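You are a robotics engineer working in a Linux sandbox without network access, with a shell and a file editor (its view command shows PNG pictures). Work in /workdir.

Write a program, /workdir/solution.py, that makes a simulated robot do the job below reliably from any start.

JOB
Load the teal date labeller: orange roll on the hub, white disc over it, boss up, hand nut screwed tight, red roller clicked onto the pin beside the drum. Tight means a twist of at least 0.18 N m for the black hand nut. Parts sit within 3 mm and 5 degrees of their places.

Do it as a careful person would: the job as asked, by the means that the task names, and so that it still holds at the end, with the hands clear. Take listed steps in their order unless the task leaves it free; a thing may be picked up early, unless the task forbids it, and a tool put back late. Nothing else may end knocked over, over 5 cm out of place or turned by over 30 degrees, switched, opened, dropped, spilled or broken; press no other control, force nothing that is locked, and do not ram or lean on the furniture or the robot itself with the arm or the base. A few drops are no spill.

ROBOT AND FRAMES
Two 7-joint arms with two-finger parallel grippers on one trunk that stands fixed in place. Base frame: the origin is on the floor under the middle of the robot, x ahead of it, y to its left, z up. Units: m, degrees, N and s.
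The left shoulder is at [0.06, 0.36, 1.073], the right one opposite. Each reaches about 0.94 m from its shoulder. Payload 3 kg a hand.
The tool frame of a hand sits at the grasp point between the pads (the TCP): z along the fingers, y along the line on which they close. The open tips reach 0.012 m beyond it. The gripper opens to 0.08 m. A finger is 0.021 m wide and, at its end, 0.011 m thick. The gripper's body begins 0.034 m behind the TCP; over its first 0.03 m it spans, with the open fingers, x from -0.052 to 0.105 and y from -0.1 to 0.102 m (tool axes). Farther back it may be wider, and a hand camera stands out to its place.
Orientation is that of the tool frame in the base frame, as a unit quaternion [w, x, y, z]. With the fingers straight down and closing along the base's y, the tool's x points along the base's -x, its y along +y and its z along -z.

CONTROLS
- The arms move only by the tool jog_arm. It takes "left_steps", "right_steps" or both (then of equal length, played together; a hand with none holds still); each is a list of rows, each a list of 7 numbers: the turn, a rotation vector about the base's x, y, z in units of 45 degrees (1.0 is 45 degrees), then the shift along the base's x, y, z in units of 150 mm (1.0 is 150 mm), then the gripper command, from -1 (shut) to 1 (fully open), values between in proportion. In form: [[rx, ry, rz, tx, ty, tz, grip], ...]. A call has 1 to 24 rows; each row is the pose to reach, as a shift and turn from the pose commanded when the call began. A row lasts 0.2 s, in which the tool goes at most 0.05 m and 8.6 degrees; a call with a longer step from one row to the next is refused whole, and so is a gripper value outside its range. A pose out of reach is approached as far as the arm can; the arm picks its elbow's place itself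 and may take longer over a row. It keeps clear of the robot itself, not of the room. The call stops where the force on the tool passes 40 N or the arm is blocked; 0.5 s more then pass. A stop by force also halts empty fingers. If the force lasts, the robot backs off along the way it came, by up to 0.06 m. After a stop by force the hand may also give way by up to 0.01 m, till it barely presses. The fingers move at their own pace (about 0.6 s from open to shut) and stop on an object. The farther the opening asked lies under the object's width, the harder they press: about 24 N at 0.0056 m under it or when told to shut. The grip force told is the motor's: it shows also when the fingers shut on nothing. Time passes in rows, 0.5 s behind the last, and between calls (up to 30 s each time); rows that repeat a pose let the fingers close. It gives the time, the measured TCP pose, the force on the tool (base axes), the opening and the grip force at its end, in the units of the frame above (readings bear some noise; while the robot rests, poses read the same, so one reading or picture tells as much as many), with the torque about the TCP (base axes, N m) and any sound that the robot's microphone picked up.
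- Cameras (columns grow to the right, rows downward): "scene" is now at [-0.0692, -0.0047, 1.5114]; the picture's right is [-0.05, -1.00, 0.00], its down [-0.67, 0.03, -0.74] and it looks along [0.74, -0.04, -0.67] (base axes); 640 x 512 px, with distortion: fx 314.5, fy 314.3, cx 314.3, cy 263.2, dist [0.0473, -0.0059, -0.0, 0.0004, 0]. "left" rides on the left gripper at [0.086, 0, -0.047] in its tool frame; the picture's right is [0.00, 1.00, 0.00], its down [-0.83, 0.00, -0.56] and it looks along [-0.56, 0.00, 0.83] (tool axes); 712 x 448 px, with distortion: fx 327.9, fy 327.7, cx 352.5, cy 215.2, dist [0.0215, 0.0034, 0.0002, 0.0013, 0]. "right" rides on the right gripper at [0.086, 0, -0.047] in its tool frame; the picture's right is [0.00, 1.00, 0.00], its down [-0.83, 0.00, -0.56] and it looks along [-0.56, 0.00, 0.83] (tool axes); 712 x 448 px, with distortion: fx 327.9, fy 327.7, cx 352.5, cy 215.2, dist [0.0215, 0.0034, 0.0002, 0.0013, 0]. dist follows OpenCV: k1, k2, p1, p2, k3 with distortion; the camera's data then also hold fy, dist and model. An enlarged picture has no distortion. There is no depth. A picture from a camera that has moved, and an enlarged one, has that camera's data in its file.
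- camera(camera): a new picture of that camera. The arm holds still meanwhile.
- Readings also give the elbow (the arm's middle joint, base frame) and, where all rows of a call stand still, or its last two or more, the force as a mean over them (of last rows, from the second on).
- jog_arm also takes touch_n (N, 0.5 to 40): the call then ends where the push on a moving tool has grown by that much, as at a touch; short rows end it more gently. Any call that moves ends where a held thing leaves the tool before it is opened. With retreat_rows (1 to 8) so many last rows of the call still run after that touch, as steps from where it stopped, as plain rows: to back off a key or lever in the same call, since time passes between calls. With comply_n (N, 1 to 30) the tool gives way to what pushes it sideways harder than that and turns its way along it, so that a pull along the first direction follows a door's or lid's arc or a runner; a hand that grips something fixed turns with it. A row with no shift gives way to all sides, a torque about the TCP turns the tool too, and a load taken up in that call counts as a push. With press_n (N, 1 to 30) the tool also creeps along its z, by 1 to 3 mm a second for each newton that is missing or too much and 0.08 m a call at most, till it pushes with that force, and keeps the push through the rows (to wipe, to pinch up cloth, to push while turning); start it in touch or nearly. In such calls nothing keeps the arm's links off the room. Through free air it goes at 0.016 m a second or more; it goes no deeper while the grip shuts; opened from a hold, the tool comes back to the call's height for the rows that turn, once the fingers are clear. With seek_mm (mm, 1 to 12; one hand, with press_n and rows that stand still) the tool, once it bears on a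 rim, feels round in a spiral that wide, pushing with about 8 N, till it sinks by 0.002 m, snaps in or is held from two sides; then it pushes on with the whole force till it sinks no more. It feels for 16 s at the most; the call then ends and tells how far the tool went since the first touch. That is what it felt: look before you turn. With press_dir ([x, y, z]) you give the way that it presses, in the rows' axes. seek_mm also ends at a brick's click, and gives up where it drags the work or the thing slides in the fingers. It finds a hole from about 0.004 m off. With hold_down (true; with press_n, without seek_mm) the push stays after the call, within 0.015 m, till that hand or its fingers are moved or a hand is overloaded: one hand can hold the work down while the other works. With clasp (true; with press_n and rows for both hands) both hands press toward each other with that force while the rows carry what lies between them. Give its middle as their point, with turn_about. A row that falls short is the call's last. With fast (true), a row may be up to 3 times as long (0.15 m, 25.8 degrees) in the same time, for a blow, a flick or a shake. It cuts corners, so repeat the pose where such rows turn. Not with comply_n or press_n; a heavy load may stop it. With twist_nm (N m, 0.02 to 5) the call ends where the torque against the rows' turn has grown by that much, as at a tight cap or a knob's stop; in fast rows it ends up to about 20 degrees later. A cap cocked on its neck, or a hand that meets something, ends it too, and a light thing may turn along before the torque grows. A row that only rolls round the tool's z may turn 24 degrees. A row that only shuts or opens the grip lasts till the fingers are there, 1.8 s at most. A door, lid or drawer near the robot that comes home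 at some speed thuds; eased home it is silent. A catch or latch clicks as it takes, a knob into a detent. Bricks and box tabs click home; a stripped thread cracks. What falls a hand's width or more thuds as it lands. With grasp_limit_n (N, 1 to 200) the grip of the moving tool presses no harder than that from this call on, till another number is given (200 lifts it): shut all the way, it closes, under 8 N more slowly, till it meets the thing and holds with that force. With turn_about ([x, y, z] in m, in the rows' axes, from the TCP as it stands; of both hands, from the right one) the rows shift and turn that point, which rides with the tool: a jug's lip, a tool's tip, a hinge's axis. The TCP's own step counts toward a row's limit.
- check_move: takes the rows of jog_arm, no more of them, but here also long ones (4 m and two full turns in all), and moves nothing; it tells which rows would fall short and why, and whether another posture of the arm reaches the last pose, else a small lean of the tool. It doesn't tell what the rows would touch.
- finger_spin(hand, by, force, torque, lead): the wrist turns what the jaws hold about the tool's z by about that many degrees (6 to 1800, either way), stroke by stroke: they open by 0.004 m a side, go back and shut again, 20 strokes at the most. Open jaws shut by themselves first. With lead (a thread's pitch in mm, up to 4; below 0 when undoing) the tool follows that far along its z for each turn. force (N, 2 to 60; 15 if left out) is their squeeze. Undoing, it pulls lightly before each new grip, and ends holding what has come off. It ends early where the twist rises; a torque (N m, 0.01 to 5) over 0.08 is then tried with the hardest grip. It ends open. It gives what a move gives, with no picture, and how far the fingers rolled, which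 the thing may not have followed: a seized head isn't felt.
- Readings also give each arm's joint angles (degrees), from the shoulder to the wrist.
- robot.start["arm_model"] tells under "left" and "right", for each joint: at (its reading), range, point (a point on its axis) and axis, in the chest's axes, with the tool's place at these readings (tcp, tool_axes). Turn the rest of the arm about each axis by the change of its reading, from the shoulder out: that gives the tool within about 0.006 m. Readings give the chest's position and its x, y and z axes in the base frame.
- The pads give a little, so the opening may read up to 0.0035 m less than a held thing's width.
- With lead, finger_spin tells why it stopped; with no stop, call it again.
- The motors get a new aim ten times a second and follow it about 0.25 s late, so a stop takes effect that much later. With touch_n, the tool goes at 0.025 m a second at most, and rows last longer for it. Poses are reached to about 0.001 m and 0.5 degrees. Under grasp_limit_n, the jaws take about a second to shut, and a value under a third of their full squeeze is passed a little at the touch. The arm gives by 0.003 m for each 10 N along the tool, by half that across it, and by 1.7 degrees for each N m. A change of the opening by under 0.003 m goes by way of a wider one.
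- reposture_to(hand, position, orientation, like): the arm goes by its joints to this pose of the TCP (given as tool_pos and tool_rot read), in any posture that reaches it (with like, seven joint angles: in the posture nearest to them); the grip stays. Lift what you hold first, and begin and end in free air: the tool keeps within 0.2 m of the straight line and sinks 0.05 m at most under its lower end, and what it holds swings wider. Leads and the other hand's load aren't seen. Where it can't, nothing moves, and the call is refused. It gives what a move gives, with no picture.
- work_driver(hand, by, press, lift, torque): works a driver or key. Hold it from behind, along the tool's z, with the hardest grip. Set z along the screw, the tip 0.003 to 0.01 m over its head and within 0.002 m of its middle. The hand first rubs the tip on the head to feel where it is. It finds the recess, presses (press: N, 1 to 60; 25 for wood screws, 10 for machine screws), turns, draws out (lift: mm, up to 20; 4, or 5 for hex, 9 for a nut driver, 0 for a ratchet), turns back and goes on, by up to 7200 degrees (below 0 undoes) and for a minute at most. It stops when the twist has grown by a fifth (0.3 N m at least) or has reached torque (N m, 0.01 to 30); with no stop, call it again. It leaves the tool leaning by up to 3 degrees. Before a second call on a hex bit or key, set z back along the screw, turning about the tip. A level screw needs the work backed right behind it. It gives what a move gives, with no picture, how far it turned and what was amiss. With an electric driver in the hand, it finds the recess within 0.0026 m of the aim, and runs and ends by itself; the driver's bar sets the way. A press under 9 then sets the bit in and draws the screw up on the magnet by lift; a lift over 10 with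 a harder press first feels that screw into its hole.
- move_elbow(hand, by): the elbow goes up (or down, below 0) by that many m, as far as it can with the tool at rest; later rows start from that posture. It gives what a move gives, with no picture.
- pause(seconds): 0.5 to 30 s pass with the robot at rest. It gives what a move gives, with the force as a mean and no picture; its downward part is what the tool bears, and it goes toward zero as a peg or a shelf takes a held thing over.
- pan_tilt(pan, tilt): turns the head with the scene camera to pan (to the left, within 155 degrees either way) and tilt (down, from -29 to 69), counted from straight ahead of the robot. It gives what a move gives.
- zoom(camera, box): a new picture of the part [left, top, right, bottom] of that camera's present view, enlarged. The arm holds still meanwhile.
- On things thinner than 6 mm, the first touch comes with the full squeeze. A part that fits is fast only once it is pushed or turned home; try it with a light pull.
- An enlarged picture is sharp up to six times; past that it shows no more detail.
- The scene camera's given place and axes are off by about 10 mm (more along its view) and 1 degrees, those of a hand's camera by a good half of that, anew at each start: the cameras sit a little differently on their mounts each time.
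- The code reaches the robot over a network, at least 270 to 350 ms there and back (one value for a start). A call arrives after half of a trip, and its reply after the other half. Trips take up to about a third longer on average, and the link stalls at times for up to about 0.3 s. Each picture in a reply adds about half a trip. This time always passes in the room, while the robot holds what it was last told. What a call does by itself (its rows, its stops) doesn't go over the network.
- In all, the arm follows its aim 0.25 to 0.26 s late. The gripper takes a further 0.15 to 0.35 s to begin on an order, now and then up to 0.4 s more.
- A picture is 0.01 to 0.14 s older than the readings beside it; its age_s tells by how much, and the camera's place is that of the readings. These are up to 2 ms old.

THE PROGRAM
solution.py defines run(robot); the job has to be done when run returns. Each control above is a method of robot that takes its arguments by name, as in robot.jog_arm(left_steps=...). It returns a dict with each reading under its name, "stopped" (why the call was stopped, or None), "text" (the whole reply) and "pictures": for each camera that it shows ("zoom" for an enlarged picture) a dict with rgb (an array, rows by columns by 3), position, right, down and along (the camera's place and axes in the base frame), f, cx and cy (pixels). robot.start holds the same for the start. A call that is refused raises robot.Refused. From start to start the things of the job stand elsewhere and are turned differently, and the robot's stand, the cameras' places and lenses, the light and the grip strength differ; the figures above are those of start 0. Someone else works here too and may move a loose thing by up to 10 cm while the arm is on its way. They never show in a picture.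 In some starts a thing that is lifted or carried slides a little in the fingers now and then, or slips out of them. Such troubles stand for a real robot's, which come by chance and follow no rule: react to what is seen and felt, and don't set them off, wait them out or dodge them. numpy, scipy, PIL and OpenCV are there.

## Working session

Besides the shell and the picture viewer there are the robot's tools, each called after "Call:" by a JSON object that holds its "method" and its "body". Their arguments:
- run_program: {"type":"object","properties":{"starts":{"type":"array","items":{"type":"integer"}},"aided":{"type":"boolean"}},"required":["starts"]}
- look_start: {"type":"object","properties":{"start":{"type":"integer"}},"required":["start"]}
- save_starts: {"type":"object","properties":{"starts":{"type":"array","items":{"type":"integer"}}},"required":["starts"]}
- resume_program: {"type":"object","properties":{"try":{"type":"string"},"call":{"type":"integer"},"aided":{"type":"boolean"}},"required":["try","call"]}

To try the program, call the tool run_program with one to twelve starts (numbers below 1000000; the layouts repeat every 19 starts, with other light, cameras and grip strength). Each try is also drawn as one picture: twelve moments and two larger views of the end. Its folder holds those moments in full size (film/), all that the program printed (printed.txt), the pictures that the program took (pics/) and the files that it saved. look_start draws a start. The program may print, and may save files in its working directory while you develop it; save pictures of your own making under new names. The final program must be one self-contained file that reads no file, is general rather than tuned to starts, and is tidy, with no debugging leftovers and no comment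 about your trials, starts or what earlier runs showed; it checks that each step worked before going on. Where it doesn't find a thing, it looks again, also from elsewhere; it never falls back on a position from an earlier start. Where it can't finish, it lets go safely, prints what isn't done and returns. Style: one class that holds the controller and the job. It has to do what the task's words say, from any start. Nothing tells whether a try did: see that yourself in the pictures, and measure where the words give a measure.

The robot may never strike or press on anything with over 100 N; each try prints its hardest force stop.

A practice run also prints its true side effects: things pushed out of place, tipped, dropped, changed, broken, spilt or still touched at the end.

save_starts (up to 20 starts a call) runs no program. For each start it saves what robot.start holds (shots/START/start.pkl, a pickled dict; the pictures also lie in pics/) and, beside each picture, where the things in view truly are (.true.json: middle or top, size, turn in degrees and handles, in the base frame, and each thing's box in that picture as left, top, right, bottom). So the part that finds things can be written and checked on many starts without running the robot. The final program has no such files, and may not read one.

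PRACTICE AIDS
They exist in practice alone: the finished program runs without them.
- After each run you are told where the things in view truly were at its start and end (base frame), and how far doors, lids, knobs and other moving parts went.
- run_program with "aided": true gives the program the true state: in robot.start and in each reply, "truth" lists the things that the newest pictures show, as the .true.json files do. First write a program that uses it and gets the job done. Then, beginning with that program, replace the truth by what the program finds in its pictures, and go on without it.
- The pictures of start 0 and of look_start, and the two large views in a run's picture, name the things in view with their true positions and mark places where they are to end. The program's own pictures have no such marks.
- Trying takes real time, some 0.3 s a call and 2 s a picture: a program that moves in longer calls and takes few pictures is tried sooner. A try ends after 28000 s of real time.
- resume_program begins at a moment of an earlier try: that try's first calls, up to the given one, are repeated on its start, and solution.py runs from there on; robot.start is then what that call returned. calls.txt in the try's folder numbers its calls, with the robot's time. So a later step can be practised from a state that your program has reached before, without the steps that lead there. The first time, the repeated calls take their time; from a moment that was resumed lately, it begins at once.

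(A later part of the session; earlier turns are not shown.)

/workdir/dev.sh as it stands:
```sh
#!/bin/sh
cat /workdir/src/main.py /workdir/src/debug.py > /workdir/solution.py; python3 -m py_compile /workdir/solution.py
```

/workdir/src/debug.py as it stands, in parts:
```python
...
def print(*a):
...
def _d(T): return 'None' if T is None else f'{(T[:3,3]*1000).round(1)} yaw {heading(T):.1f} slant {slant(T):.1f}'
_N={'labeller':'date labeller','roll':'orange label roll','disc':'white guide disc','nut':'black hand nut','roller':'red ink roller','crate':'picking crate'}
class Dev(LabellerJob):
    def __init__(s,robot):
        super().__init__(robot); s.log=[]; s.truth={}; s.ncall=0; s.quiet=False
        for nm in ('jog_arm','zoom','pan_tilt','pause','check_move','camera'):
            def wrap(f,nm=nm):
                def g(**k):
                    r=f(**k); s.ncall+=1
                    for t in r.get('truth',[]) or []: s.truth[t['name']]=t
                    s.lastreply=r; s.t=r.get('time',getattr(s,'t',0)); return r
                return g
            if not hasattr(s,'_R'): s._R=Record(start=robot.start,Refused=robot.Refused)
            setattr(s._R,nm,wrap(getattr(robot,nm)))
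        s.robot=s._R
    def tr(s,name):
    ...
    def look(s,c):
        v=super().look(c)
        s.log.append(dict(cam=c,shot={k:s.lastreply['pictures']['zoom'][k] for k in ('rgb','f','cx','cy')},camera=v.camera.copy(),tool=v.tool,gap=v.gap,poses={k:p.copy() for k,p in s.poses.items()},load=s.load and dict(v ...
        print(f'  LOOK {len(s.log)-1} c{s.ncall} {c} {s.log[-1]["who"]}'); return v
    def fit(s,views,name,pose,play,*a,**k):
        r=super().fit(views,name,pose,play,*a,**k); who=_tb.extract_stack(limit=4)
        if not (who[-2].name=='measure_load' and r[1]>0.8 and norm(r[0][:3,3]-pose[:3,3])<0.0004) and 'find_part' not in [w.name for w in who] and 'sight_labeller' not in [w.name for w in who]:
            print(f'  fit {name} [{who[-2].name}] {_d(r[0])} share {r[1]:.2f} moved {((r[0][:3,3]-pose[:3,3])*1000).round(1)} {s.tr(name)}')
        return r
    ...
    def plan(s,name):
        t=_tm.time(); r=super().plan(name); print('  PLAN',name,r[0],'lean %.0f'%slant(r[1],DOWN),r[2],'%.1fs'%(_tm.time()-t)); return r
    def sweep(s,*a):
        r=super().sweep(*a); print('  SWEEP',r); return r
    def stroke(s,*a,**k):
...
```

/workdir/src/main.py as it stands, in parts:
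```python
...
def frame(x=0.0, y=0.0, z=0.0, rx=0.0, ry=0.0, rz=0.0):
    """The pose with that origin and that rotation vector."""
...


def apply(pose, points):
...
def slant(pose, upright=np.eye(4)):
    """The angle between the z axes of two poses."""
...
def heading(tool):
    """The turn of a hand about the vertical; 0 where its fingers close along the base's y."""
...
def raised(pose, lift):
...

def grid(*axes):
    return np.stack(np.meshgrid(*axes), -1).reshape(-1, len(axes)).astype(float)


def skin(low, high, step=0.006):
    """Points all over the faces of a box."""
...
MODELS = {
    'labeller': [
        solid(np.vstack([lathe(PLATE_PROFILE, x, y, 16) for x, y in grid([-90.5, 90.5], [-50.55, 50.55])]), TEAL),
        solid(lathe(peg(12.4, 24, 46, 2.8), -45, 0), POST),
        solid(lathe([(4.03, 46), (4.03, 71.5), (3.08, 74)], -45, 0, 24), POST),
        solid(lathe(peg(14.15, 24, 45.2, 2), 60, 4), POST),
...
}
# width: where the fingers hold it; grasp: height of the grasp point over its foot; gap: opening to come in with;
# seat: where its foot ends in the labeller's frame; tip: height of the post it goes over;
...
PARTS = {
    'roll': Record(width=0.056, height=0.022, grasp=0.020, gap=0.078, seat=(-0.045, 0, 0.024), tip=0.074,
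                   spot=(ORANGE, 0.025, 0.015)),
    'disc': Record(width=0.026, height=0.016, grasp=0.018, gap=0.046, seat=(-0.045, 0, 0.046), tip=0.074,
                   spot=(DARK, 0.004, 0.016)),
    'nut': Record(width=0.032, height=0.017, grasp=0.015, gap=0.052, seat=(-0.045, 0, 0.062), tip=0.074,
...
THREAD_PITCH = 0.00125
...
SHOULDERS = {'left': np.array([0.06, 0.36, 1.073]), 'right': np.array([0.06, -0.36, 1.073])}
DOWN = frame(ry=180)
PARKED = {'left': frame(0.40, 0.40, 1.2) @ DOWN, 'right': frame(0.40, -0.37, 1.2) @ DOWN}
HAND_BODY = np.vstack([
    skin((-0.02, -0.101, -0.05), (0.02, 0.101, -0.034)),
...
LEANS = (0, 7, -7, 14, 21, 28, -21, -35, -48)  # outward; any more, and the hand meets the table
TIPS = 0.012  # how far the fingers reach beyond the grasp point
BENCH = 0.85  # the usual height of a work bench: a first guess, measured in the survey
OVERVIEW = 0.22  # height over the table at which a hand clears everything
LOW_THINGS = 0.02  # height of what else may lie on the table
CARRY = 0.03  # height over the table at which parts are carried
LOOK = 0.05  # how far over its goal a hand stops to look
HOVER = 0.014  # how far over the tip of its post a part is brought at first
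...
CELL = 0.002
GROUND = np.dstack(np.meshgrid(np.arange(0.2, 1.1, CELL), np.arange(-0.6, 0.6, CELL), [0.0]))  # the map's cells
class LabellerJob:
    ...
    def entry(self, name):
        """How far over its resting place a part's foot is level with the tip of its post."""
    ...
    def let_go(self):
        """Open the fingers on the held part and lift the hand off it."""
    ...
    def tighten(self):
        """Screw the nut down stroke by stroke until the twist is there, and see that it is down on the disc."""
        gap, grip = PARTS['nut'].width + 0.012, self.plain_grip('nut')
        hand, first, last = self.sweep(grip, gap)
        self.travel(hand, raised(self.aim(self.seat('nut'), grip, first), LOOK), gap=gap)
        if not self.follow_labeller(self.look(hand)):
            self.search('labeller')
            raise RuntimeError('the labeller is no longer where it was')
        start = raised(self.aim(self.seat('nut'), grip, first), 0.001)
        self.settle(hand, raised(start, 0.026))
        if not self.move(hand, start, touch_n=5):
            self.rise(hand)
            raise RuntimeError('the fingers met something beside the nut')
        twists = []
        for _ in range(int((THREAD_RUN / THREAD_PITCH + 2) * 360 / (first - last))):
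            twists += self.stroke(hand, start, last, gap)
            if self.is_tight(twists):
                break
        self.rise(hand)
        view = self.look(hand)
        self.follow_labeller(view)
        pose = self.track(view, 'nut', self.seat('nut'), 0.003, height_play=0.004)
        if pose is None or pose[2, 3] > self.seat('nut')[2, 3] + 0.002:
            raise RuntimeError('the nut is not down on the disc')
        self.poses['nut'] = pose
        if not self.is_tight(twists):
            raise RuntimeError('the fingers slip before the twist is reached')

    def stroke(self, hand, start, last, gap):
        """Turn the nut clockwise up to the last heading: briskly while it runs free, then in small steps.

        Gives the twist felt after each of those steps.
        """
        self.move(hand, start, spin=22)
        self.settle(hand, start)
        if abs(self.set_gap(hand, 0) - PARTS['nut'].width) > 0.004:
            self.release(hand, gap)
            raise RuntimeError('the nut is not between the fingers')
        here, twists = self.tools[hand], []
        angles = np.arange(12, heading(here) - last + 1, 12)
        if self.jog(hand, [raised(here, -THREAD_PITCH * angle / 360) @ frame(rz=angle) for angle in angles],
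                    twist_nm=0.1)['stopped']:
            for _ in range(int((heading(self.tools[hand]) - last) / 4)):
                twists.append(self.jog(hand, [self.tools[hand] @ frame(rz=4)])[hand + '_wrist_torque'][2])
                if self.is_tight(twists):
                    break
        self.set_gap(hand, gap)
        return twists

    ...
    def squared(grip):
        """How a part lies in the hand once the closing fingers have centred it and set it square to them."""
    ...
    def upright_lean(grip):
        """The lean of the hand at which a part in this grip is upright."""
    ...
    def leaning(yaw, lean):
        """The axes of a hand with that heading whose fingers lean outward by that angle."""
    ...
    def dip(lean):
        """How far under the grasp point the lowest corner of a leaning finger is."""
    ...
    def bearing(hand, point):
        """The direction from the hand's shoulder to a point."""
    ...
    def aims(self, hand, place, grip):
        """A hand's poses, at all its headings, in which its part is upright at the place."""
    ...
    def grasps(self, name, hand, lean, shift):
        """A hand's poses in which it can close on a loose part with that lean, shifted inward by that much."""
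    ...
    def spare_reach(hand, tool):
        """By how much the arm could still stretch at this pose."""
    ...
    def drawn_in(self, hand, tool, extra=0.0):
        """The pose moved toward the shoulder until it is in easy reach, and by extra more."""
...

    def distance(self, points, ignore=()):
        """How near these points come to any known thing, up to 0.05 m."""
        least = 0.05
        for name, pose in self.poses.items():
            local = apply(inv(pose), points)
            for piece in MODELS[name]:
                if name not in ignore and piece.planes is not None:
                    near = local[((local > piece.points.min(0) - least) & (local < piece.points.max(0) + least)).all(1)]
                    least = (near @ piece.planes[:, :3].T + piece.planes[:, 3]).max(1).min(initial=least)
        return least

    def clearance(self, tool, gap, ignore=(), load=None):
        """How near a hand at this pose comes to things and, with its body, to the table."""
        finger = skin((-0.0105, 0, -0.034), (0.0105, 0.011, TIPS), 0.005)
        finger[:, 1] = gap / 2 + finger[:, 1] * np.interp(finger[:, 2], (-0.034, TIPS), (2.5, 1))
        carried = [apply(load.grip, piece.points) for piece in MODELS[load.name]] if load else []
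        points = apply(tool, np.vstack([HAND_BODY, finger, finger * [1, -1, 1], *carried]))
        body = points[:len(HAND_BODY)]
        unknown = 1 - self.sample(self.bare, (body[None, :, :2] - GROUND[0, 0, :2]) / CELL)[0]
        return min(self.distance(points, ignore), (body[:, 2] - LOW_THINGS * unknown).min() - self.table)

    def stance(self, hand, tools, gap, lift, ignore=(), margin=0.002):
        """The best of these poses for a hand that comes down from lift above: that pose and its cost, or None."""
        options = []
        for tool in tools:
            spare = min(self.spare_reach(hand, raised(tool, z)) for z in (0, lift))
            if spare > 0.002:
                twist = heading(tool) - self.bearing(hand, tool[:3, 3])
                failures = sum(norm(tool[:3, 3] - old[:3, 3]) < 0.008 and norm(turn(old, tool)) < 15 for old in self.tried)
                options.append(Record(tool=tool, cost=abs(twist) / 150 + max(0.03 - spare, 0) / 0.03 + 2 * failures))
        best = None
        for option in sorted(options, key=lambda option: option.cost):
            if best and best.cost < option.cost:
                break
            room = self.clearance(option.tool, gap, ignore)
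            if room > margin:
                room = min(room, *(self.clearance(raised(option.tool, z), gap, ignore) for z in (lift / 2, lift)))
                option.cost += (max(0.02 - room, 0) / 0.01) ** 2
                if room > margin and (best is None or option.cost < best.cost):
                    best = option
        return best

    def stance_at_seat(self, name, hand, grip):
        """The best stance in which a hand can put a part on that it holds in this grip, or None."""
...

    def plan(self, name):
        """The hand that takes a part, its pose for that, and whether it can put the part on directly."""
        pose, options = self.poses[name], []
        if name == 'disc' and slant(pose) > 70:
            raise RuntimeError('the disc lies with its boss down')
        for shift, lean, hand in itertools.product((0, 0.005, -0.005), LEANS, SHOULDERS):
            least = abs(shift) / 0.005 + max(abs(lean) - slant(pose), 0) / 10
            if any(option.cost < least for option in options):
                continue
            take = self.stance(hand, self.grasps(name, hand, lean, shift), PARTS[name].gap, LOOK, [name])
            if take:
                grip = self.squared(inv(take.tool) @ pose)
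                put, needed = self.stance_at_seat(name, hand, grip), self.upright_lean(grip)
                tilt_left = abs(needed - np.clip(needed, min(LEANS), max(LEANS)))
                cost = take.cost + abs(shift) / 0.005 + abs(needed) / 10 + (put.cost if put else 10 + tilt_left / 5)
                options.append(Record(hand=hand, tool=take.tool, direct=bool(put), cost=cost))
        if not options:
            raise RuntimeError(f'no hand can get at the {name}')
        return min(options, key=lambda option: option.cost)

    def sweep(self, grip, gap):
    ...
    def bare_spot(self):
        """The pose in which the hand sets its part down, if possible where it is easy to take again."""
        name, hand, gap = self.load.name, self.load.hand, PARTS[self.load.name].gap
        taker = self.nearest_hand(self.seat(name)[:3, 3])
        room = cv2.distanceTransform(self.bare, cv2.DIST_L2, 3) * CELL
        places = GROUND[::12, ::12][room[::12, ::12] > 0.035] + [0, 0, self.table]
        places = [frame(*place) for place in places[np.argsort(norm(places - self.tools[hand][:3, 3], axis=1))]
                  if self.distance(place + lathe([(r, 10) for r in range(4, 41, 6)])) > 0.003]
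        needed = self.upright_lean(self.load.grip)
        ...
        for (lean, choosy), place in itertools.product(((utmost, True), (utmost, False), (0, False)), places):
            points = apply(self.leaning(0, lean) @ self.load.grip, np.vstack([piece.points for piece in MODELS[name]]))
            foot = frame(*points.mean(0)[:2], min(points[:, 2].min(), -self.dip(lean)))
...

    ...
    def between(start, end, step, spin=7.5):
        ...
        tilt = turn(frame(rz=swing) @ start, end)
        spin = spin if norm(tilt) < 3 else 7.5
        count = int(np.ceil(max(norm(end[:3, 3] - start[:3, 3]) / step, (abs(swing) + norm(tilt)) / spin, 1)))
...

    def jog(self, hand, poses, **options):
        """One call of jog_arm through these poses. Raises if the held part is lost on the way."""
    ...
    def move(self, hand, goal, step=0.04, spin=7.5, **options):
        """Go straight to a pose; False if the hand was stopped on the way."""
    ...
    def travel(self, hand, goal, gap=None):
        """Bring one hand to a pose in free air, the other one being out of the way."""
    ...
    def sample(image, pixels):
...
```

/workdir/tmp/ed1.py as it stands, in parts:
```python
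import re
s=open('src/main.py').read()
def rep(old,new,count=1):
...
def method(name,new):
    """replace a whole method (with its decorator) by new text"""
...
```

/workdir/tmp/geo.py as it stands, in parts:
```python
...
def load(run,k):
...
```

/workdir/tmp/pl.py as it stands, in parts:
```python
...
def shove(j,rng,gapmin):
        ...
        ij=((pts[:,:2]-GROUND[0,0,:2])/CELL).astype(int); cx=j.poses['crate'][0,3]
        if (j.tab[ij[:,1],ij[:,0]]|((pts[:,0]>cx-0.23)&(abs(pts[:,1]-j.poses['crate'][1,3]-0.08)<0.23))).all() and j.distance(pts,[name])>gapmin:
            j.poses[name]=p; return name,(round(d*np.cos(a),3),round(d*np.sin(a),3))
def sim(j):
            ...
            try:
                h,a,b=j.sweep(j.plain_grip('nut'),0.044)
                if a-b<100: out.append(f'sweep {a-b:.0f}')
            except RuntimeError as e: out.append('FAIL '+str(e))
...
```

```bash
cd /workdir && sed -n '1,/^rep("""    .crate walls/p' tmp/ed1.py | sed '$d' > tmp/edlib.py && cat > tmp/ed2.py <<'E'
exec(open('tmp/edlib.py').read())
rep('''def grid(*axes):''','''def swung(pose, angle):
    """The pose turned about the vertical through its origin."""
    return frame(*pose[:3, 3], rz=angle) @ frame(*-pose[:3, 3]) @ pose


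def grid(*axes):''')
rep('''# width: where the fingers''','''POINTS = {name: np.vstack([piece.points for piece in pieces]) for name, pieces in MODELS.items()}
BOUNDS = {name: (points.min(0), points.max(0)) for name, points in POINTS.items()}
# width: where the fingers''')
rep("np.vstack([piece.points for piece in MODELS[name]])","POINTS[name]",2)
rep("""TIPS = 0.012  # how far the fingers reach beyond the grasp point
""","")
rep("""HAND_BODY = np.vstack([""","""TIPS = 0.012  # how far the fingers reach beyond the grasp point
FINGER = skin((-0.0105, 0, -0.034), (0.0105, 0.011, TIPS), 0.005)
FINGER[:, 1] *= np.interp(FINGER[:, 2], (-0.034, TIPS), (2.5, 1))  # it thickens toward its root
HAND_BODY = np.vstack([""")
method('distance','''
    def distance(self, points, ignore=()):
        """How near these points come to any known thing, up to 0.04 m."""
        least = 0.04
        for name, pose in self.poses.items():
            low, high = BOUNDS[name]
            local = apply(inv(pose), points[points[:, 2] < pose[2, 3] + 2 * high[2] + least])
            local = local[(abs(local - (low + high) / 2) < (high - low) / 2 + least).all(1)]
            for piece in MODELS[name] if len(local) and name not in ignore else []:
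                if piece.planes is not None:
                    least = (local @ piece.planes[:, :3].T + piece.planes[:, 3]).max(1).min(initial=least)
        return least
'''.replace("points[points[:, 2] < pose[2, 3] + 2 * high[2] + least]","points"))
rep("""        finger = skin((-0.0105, 0, -0.034), (0.0105, 0.011, TIPS), 0.005)
        finger[:, 1] = gap / 2 + finger[:, 1] * np.interp(finger[:, 2], (-0.034, TIPS), (2.5, 1))
        carried = [apply(load.grip, piece.points) for piece in MODELS[load.name]] if load else []
""","""        finger = FINGER + [0, gap / 2, 0]
        carried = [apply(load.grip, POINTS[load.name])] if load else []
""")
rep("(max(0.02 - room, 0) / 0.01) ** 2","(max(0.014 - room, 0) / 0.007) ** 2")
method('plain_grip','''
    def plain_grip(self, name, lean=0):
        """An upright part's pose in the frame of a hand that holds it with that lean."""
        return inv(frame(z=PARTS[name].grasp - TIPS + self.dip(lean)) @ self.leaning(0, lean))
''')
method('plan','''
    def plan(self, name):
        """The hand that takes a part, its pose for that, and whether it can put the part on directly."""
        pose, best = self.poses[name], Record(cost=np.inf)
        if name == 'disc' and slant(pose) > 70:
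            raise RuntimeError('the disc lies with its boss down')
        for shift, lean, hand in itertools.product((0, 0.005, -0.005), LEANS, SHOULDERS):
            cost = abs(shift) / 0.005 + (lean / 14) ** 2 * (slant(pose) < 10)
            take = cost < best.cost and self.stance(hand, self.grasps(name, hand, lean, shift), PARTS[name].gap, LOOK, [name])
            if take and cost + take.cost < best.cost:
                grip = self.squared(inv(take.tool) @ pose)
                put, needed = self.stance_at_seat(name, hand, grip), self.upright_lean(grip)
                tilt_left = abs(needed - np.clip(needed, min(LEANS), max(LEANS)))
                cost += take.cost + (put.cost + (abs(needed) - abs(lean) * (slant(pose) < 10)) / 10 if put else 10 + tilt_left / 2)
                if cost < best.cost:
                    best = Record(hand=hand, tool=take.tool, direct=bool(put), cost=cost)
        if best.cost == np.inf:
            raise RuntimeError(f'no hand can get at the {name}')
        return best
''')
method('sweep','''
    def sweep(self, gap):
        """The hand and the grip for the nut, and the headings between which they can turn there freely."""
        seat = self.seat('nut')
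        for lean in (0, 10, 20):
            grip, options = self.plain_grip('nut', lean), []
            for hand in SHOULDERS:
                tools = self.aims(hand, seat, grip)[::2]
                spare = [self.spare_reach(hand, raised(tool, 0.03)) for tool in tools]
                room = [min(self.clearance(raised(tool, z), gap, self.fitted) for z in (0, LOOK)) for tool in tools]
                for last, first in itertools.combinations(range(len(tools)), 2):
                    least_spare, least_room = min(spare[last:first + 1]), min(room[last:first + 1])
                    if 3 <= first - last <= 15 and least_spare > 0.002 and least_room > 0.006:
                        yaws = heading(tools[first]), heading(tools[last])
                        merit = (first - last + min(least_spare, 0.06) / 0.01 + min(least_room, 0.014) / 0.002
                                 - abs(np.mean(yaws) - self.bearing(hand, seat[:3, 3])) / 50)
                        options.append((merit, hand, yaws))
            if options:
                _, hand, (first, last) = max(options)
                return hand, grip, first, last
        raise RuntimeError('no hand has room to turn the nut')
''')
rep("""        gap, grip = PARTS['nut'].width + 0.012, self.plain_grip('nut')
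        hand, first, last = self.sweep(grip, gap)
""","""        gap = PARTS['nut'].width + 0.012
        hand, grip, first, last = self.sweep(gap)
""")
rep("""        angles = np.arange(12, heading(here) - last + 1, 12)
        if self.jog(hand, [raised(here, -THREAD_PITCH * angle / 360) @ frame(rz=angle) for angle in angles],
                    twist_nm=0.1)['stopped']:
""","""        angle = heading(here) - last
        if not self.move(hand, raised(swung(here, -angle), -THREAD_PITCH * angle / 360), spin=12, twist_nm=0.1):
""")
rep("[self.tools[hand] @ frame(rz=4)]","[swung(self.tools[hand], -4)]")
rep("spin = spin if norm(tilt) < 3 else 7.5","spin = spin if norm(tilt) + slant(start, DOWN) < 3 else 7.5")
open('src/main.py','w').write(s)
E
python3 tmp/ed2.py && sed -i "s/h,a,b=j.sweep(j.plain_grip('nut'),0.044)/h,g,a,b=j.sweep(0.044)/; s/if a-b<100: out.append(f'sweep {a-b:.0f}')/if a-b<70 or j.upright_lean(g)>1: out.append(f'sweep {a-b:.0f} L{j.upright_lean(g):.0f}')/" tmp/pl.py; export OMP_NUM_THREADS=1 OPENBLAS_NUM_THREADS=1; (timeout 550 python3 tmp/pl.py 0 200 > tmp/pl_a.txt &  timeout 550 python3 tmp/pl.py 200 400 > tmp/pl_b.txt; wait); head -11 tmp/pl_a.txt; grep -h -e FAIL -e RELAY -e sweep tmp/pl_a.txt tmp/pl_b.txt; tail -qn1 tmp/pl_?.txt
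```

```text
0 0 None ['roll:l L7 x3 c1.8'] 9.4s
1 1 None ['roll:l L7 x3 c1.8', 'roller:r L21 x10 c4.9'] 13.7s
2 2 None ['roll:r L7 x3 c1.8'] 8.8s
3 3 None ['roll:l L-7 x-3 c1.8', 'roller:l L21 x15 c3.0'] 7.2s
4 4 None ['roll:l L7 x3 c1.8'] 11.4s
5 5 None ['roll:r L7 x3 c1.8', 'disc:r L28 x10 c6.3', 'nut:r L7 x2 c0.4'] 4.0s
6 6 None ['roll:l L7 x3 c1.8', 'roller:r L14 x10 c2.9'] 10.4s
7 7 None ['roll:l L-7 x-3 c1.8'] 6.2s
8 8 None ['roll:l L7 x3 c1.8', 'disc:l L7 x2 c1.6', 'roller:r L7 x5 c0.5'] 7.7s
9 9 None ['roll:l L-7 x-3 c1.8', 'roller:r L7 x5 c1.0'] 7.3s
10 10 None ['roll:l L7 x3 c1.8', 'disc:l L14 x5 c3.0'] 11.3s
30 11 ('labeller', 0.054, 0.044) ['roll:l L14 x5 c2.4', 'disc:l L7 x2 c2.1', 'nut:l L7 x2 c1.0', 'sweep 90 L10', 'roller:r L7 x5 c0.6'] 2.6s
49 11 ('labeller', 0.075, -0.002) ['roll:l L21 x8 c3.8', 'disc:l L21 x8 c4.0', 'nut:l L21 x6 c3.1', 'sweep 40 L20', 'roller:r L7 x5 c0.5'] 2.3s
62 5 ('labeller', 0.024, -0.045) ['roll:r L7 x3 c2.0', 'disc:r L28 x10 c6.3', 'nut:r L7 x2 c0.6', 'sweep 60 L10'] 3.0s
201 11 ('labeller', 0.051, 0.033) ['roll:l L14 x5 c2.4', 'disc:l L7 x2 c2.3', 'nut:l L7 x2 c1.2', 'sweep 80 L10', 'roller:r L7 x5 c0.5'] 3.0s
221 12 ('labeller', 0.051, 0.014) ['roll:l L7 x3 c1.8', 'sweep 60 L0', 'roller:r L7 x5 c0.6'] 4.4s
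223 14 ('labeller', 0.095, 0.01) ['roll:l L7 x3 c1.8', 'disc:l L7 x2 c1.7', 'sweep 50 L0', 'roller:r L7 x5 c3.4'] 7.9s
256 9 ('labeller', 0.1, -0.007) ['roll:l L7 x3 c2.2', 'disc:l L7 x2 c1.9', 'nut:l L7 x2 c0.8', 'sweep 40 L10', 'roller:r L7 x5 c3.3'] 3.8s
67 10 ('nut', 0.008, 0.05) ['roll:l L7 x3 c1.8', 'disc:l L14 x5 c3.0'] 11.0s
266 0 ('labeller', -0.018, -0.05) ['roll:r L7 x3 c1.8'] 9.1s
```

```bash
cd /workdir && cat > tmp/ed3.py <<'E'
exec(open('tmp/edlib.py').read())
method('clearance','''
    def clearance(self, tool, gap, ignore=(), load=None):
        """How near a hand at this pose comes to things and, with its body, to the table.

        The fingers are guided by sight and touch, so their room counts double.
        """
        body, finger = apply(tool, HAND_BODY), FINGER + [0, gap / 2, 0]
        unknown = 1 - self.sample(self.bare, (body[None, :, :2] - GROUND[0, 0, :2]) / CELL)[0]
        return min(self.distance(body, ignore), (body[:, 2] - LOW_THINGS * unknown).min() - self.table,
                   2 * self.distance(apply(tool, np.vstack([finger, finger * [1, -1, 1]])), ignore),
                   self.distance(apply(tool @ load.grip, POINTS[load.name]), ignore) if load else np.inf)
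''')
method('distance','''
    def distance(self, points, ignore=()):
        """How near these points come to any known thing, up to 0.04 m."""
        least = 0.04
        for name in self.poses.keys() - ignore:
            near, (low, high) = apply(inv(self.poses[name]), points), BOUNDS[name]
            for axis in (2, 0, 1):
                near = near[(near[:, axis] > low[axis] - least) & (near[:, axis] < high[axis] + least)]
            for piece in MODELS[name] if len(near) else []:
                if piece.planes is not None:
                    least = min(least, (piece.planes[:, :3] @ near.T + piece.planes[:, 3:]).max(0).min())
        return least
''')
method('plan','''
    def plan(self, name):
        """The hand that takes a part, its pose for that, and whether it can put the part on directly."""
        pose, best = self.poses[name], Record(cost=np.inf)
        if name == 'disc' and slant(pose) > 70:
            raise RuntimeError('the disc lies with its boss down')
        for shift, lean, hand in itertools.product((0, 0.005, -0.005), LEANS, SHOULDERS):
            cost = abs(shift) / 0.005 + abs(lean) / 14
            take = cost < best.cost and self.stance(hand, self.grasps(name, hand, lean, shift), PARTS[name].gap, LOOK, [name])
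            if take and cost + take.cost < best.cost:
                grip = self.squared(inv(take.tool) @ pose)
                put, needed = self.stance_at_seat(name, hand, grip), self.upright_lean(grip)
                tilt_left = abs(needed - np.clip(needed, min(LEANS), max(LEANS)))
                cost += take.cost + (put.cost + (needed / 18) ** 2 if put else 10 + tilt_left / 2)
                if cost < best.cost:
                    best = Record(hand=hand, tool=take.tool, direct=bool(put), cost=cost)
        if best.cost == np.inf:
            raise RuntimeError(f'no hand can get at the {name}')
        return best
''')
open('src/main.py','w').write(s)
E
python3 tmp/ed3.py; export OMP_NUM_THREADS=1 OPENBLAS_NUM_THREADS=1; (timeout 500 python3 tmp/pl.py 0 250 > tmp/pl_a.txt &  timeout 500 python3 tmp/pl.py 250 500 > tmp/pl_b.txt; wait); head -11 tmp/pl_a.txt; grep -h -e FAIL -e RELAY -e sweep tmp/pl_a.txt tmp/pl_b.txt; tail -qn1 tmp/pl_?.txt
```

```text
1 1 None ['roller:r L21 x10 c5.2'] 7.9s
3 3 None ['roller:l L14 x5 c3.3'] 4.3s
5 5 None ['roll:r L7 x3 c2.2', 'disc:r L28 x10 c5.5', 'nut:r L7 x2 c0.7'] 2.6s
6 6 None ['roller:r L14 x10 c3.4'] 7.6s
9 9 None ['roller:r L7 x5 c1.1'] 5.9s
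10 10 None ['disc:l L14 x5 c2.4'] 9.0s
11 11 None ['roll:l L7 x3 c2.2'] 3.7s
13 13 None ['roller:r L21 x10 c4.3'] 7.3s
15 15 None ['roller:r L7 x5 c1.4'] 6.3s
17 17 None ['disc:l L7 x2 c1.7'] 3.6s
18 18 None ['disc:l L7 x2 c0.7', 'roller:r L7 x5 c1.3'] 3.8s
30 11 ('labeller', 0.054, 0.044) ['roll:l L7 x3 c2.8', 'disc:l L7 x2 c1.3', 'nut:l L7 x2 c1.2', 'sweep 90 L10', 'roller:r L7 x5 c0.7'] 2.0s
49 11 ('labeller', 0.075, -0.002) ['roll:l L21 x8 c4.4', 'disc:l L21 x8 c3.4', 'nut:l L21 x6 c3.5', 'sweep 40 L20', 'roller:r L7 x5 c0.7'] 2.7s
62 5 ('labeller', 0.024, -0.045) ['roll:r L7 x3 c2.4', 'disc:r L28 x10 c5.5', 'nut:r L7 x2 c0.8', 'sweep 60 L10'] 2.1s
68 11 ('labeller', 0.048, -0.068) ['roll:r L14 x5 c3.0', 'disc:l L21 x8 c3.4', 'nut:r L7 x2 c1.4', 'sweep 80 L10'] 3.0s
256 9 ('labeller', 0.1, -0.007) ['roll:l L7 x3 c2.6', 'disc:l L7 x2 c1.1', 'nut:l L7 x2 c1.0', 'sweep 40 L10', 'roller:r L7 x5 c2.3'] 2.7s
290 5 ('labeller', 0.021, 0.064) ['roll:r L14 x5 c3.2', 'disc:r L28 x10 c5.5', 'nut:r L14 x4 c1.9', 'sweep 40 L10'] 2.6s
294 9 ('labeller', 0.087, -0.005) ['roll:l L7 x3 c2.3', 'disc:l L7 x2 c0.8', 'nut:l L7 x2 c0.7', 'sweep 40 L0', 'roller:r L7 x5 c2.8'] 3.0s
296 11 ('labeller', 0.047, 0.059) ['roll:l L7 x3 c2.4', 'disc:l L7 x2 c0.9', 'nut:l L7 x2 c0.8', 'sweep 120 L10', 'roller:r L7 x5 c0.7'] 1.8s
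311 7 ('labeller', 0.052, 0.029) ['sweep 30 L0'] 2.5s
316 12 ('labeller', 0.069, 0.057) ['sweep 50 L0', 'roller:l L7 x5 c0.9'] 2.2s
341 18 ('roller', 0.052, -0.027) ['disc:l L7 x2 c0.7', 'FAIL no hand can get at the roller'] 4.4s
91 15 ('disc', 0.077, -0.049) ['roller:r L7 x5 c1.4'] 6.4s
343 1 ('labeller', 0.055, 0.031) ['roller:r L21 x10 c5.1'] 8.0s
```

```bash
cd /workdir && sed -i 's/if put else 10 + tilt_left/if put else 5 + tilt_left/' src/main.py && python3 - <<'E'
s=open('src/debug.py').read()
s=s.replace("""r=super().plan(name); print('  PLAN',name,r[0],'lean %.0f'%slant(r[1],DOWN),r[2],'%.1fs'%(_tm.time()-t)); return r""",
"""r=super().plan(name); print('  PLAN',name,r.hand,'lean %.0f'%s.upright_lean(inv(r.tool)),'yaw %.0f'%heading(r.tool),'direct' if r.direct else 'VIA TABLE','cost %.1f'%r.cost,'%.1fs'%(_tm.time()-t)); return r
    def bare_spot(s):
        t=_tm.time(); r=super().bare_spot(); print('  SPOT',_d(r),'lean %.0f'%s.upright_lean(inv(r)),'needed %.0f'%s.upright_lean(s.load.grip),'%.1fs'%(_tm.time()-t)); return r
    def find_upset(s,vs,name):
        t=_tm.time(); r=super().find_upset(vs,name); print('  UPSET',name,_d(r),'mid',r is not None and (apply(r,[0,0,PARTS[name].height/2])*1000).round(1),s.tr(name),'%.1fs'%(_tm.time()-t)); return r
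    def insert(s):
        name,hand=s.load.name,s.load.hand
        if name in s.drops:
            mode=s.drops.pop(name); here=s.tools[hand]; rng=s.rng
            goal=raised(s.stance_at_seat(name,hand,s.load.grip).tool,s.entry(name)+HOVER)
            if mode=='way':
                goal=goal.copy(); d=here[:2,3]-goal[:2,3]; goal[:2,3]+=d/norm(d)*min(rng.uniform(0,0.09),norm(d))
            else:
                p=s.poses['labeller'][:3,3]+[rng.uniform(-0.02,0.02),rng.uniform(0.17,0.2),0.08]
                goal=frame(*p)@s.leaning(rng.uniform(-60,60),0); goal=s.drawn_in(hand,goal)
                if mode=='tip': goal=goal@frame(ry=-55)
                if mode=='flip': goal=raised(goal,0.06)@frame(ry=-88)
            s.travel(hand,goal); print('DROP',name,mode,_d(s.tools[hand]))
            s.let_go(); del s.poses[name]; raise RuntimeError('dropped on purpose')
        super().insert()""")
s=s.replace("r=super().sweep(*a); print('  SWEEP',r); return r","r=super().sweep(*a); print('  SWEEP',r[0],'lean %.0f'%s.upright_lean(r[1]),r[2:]); return r")
s=s.replace("s.quiet=False\n        for nm","s.quiet=False\n        s.rng=np.random.default_rng(int(abs(robot.start['left_force'][0]*1000+robot.start['left_tool_pos'][0]*1e5))); s.drops={k:s.rng.choice(v) for k,v in DROPS.items()}\n        for nm")
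s=s.replace("class Dev(","DROPS={}\nclass Dev(")
s=s.replace("'find_part' not in [w.name for w in who] and","'find_part' not in [w.name for w in who] and 'find_upset' not in [w.name for w in who] and")
s=s.replace("fitted=list(s.fitted),","fitted=list(s.fitted),bare=np.packbits(s.bare),")
open('src/debug.py','w').write(s)
E
./dev.sh && echo ok
```

```text
ok
```

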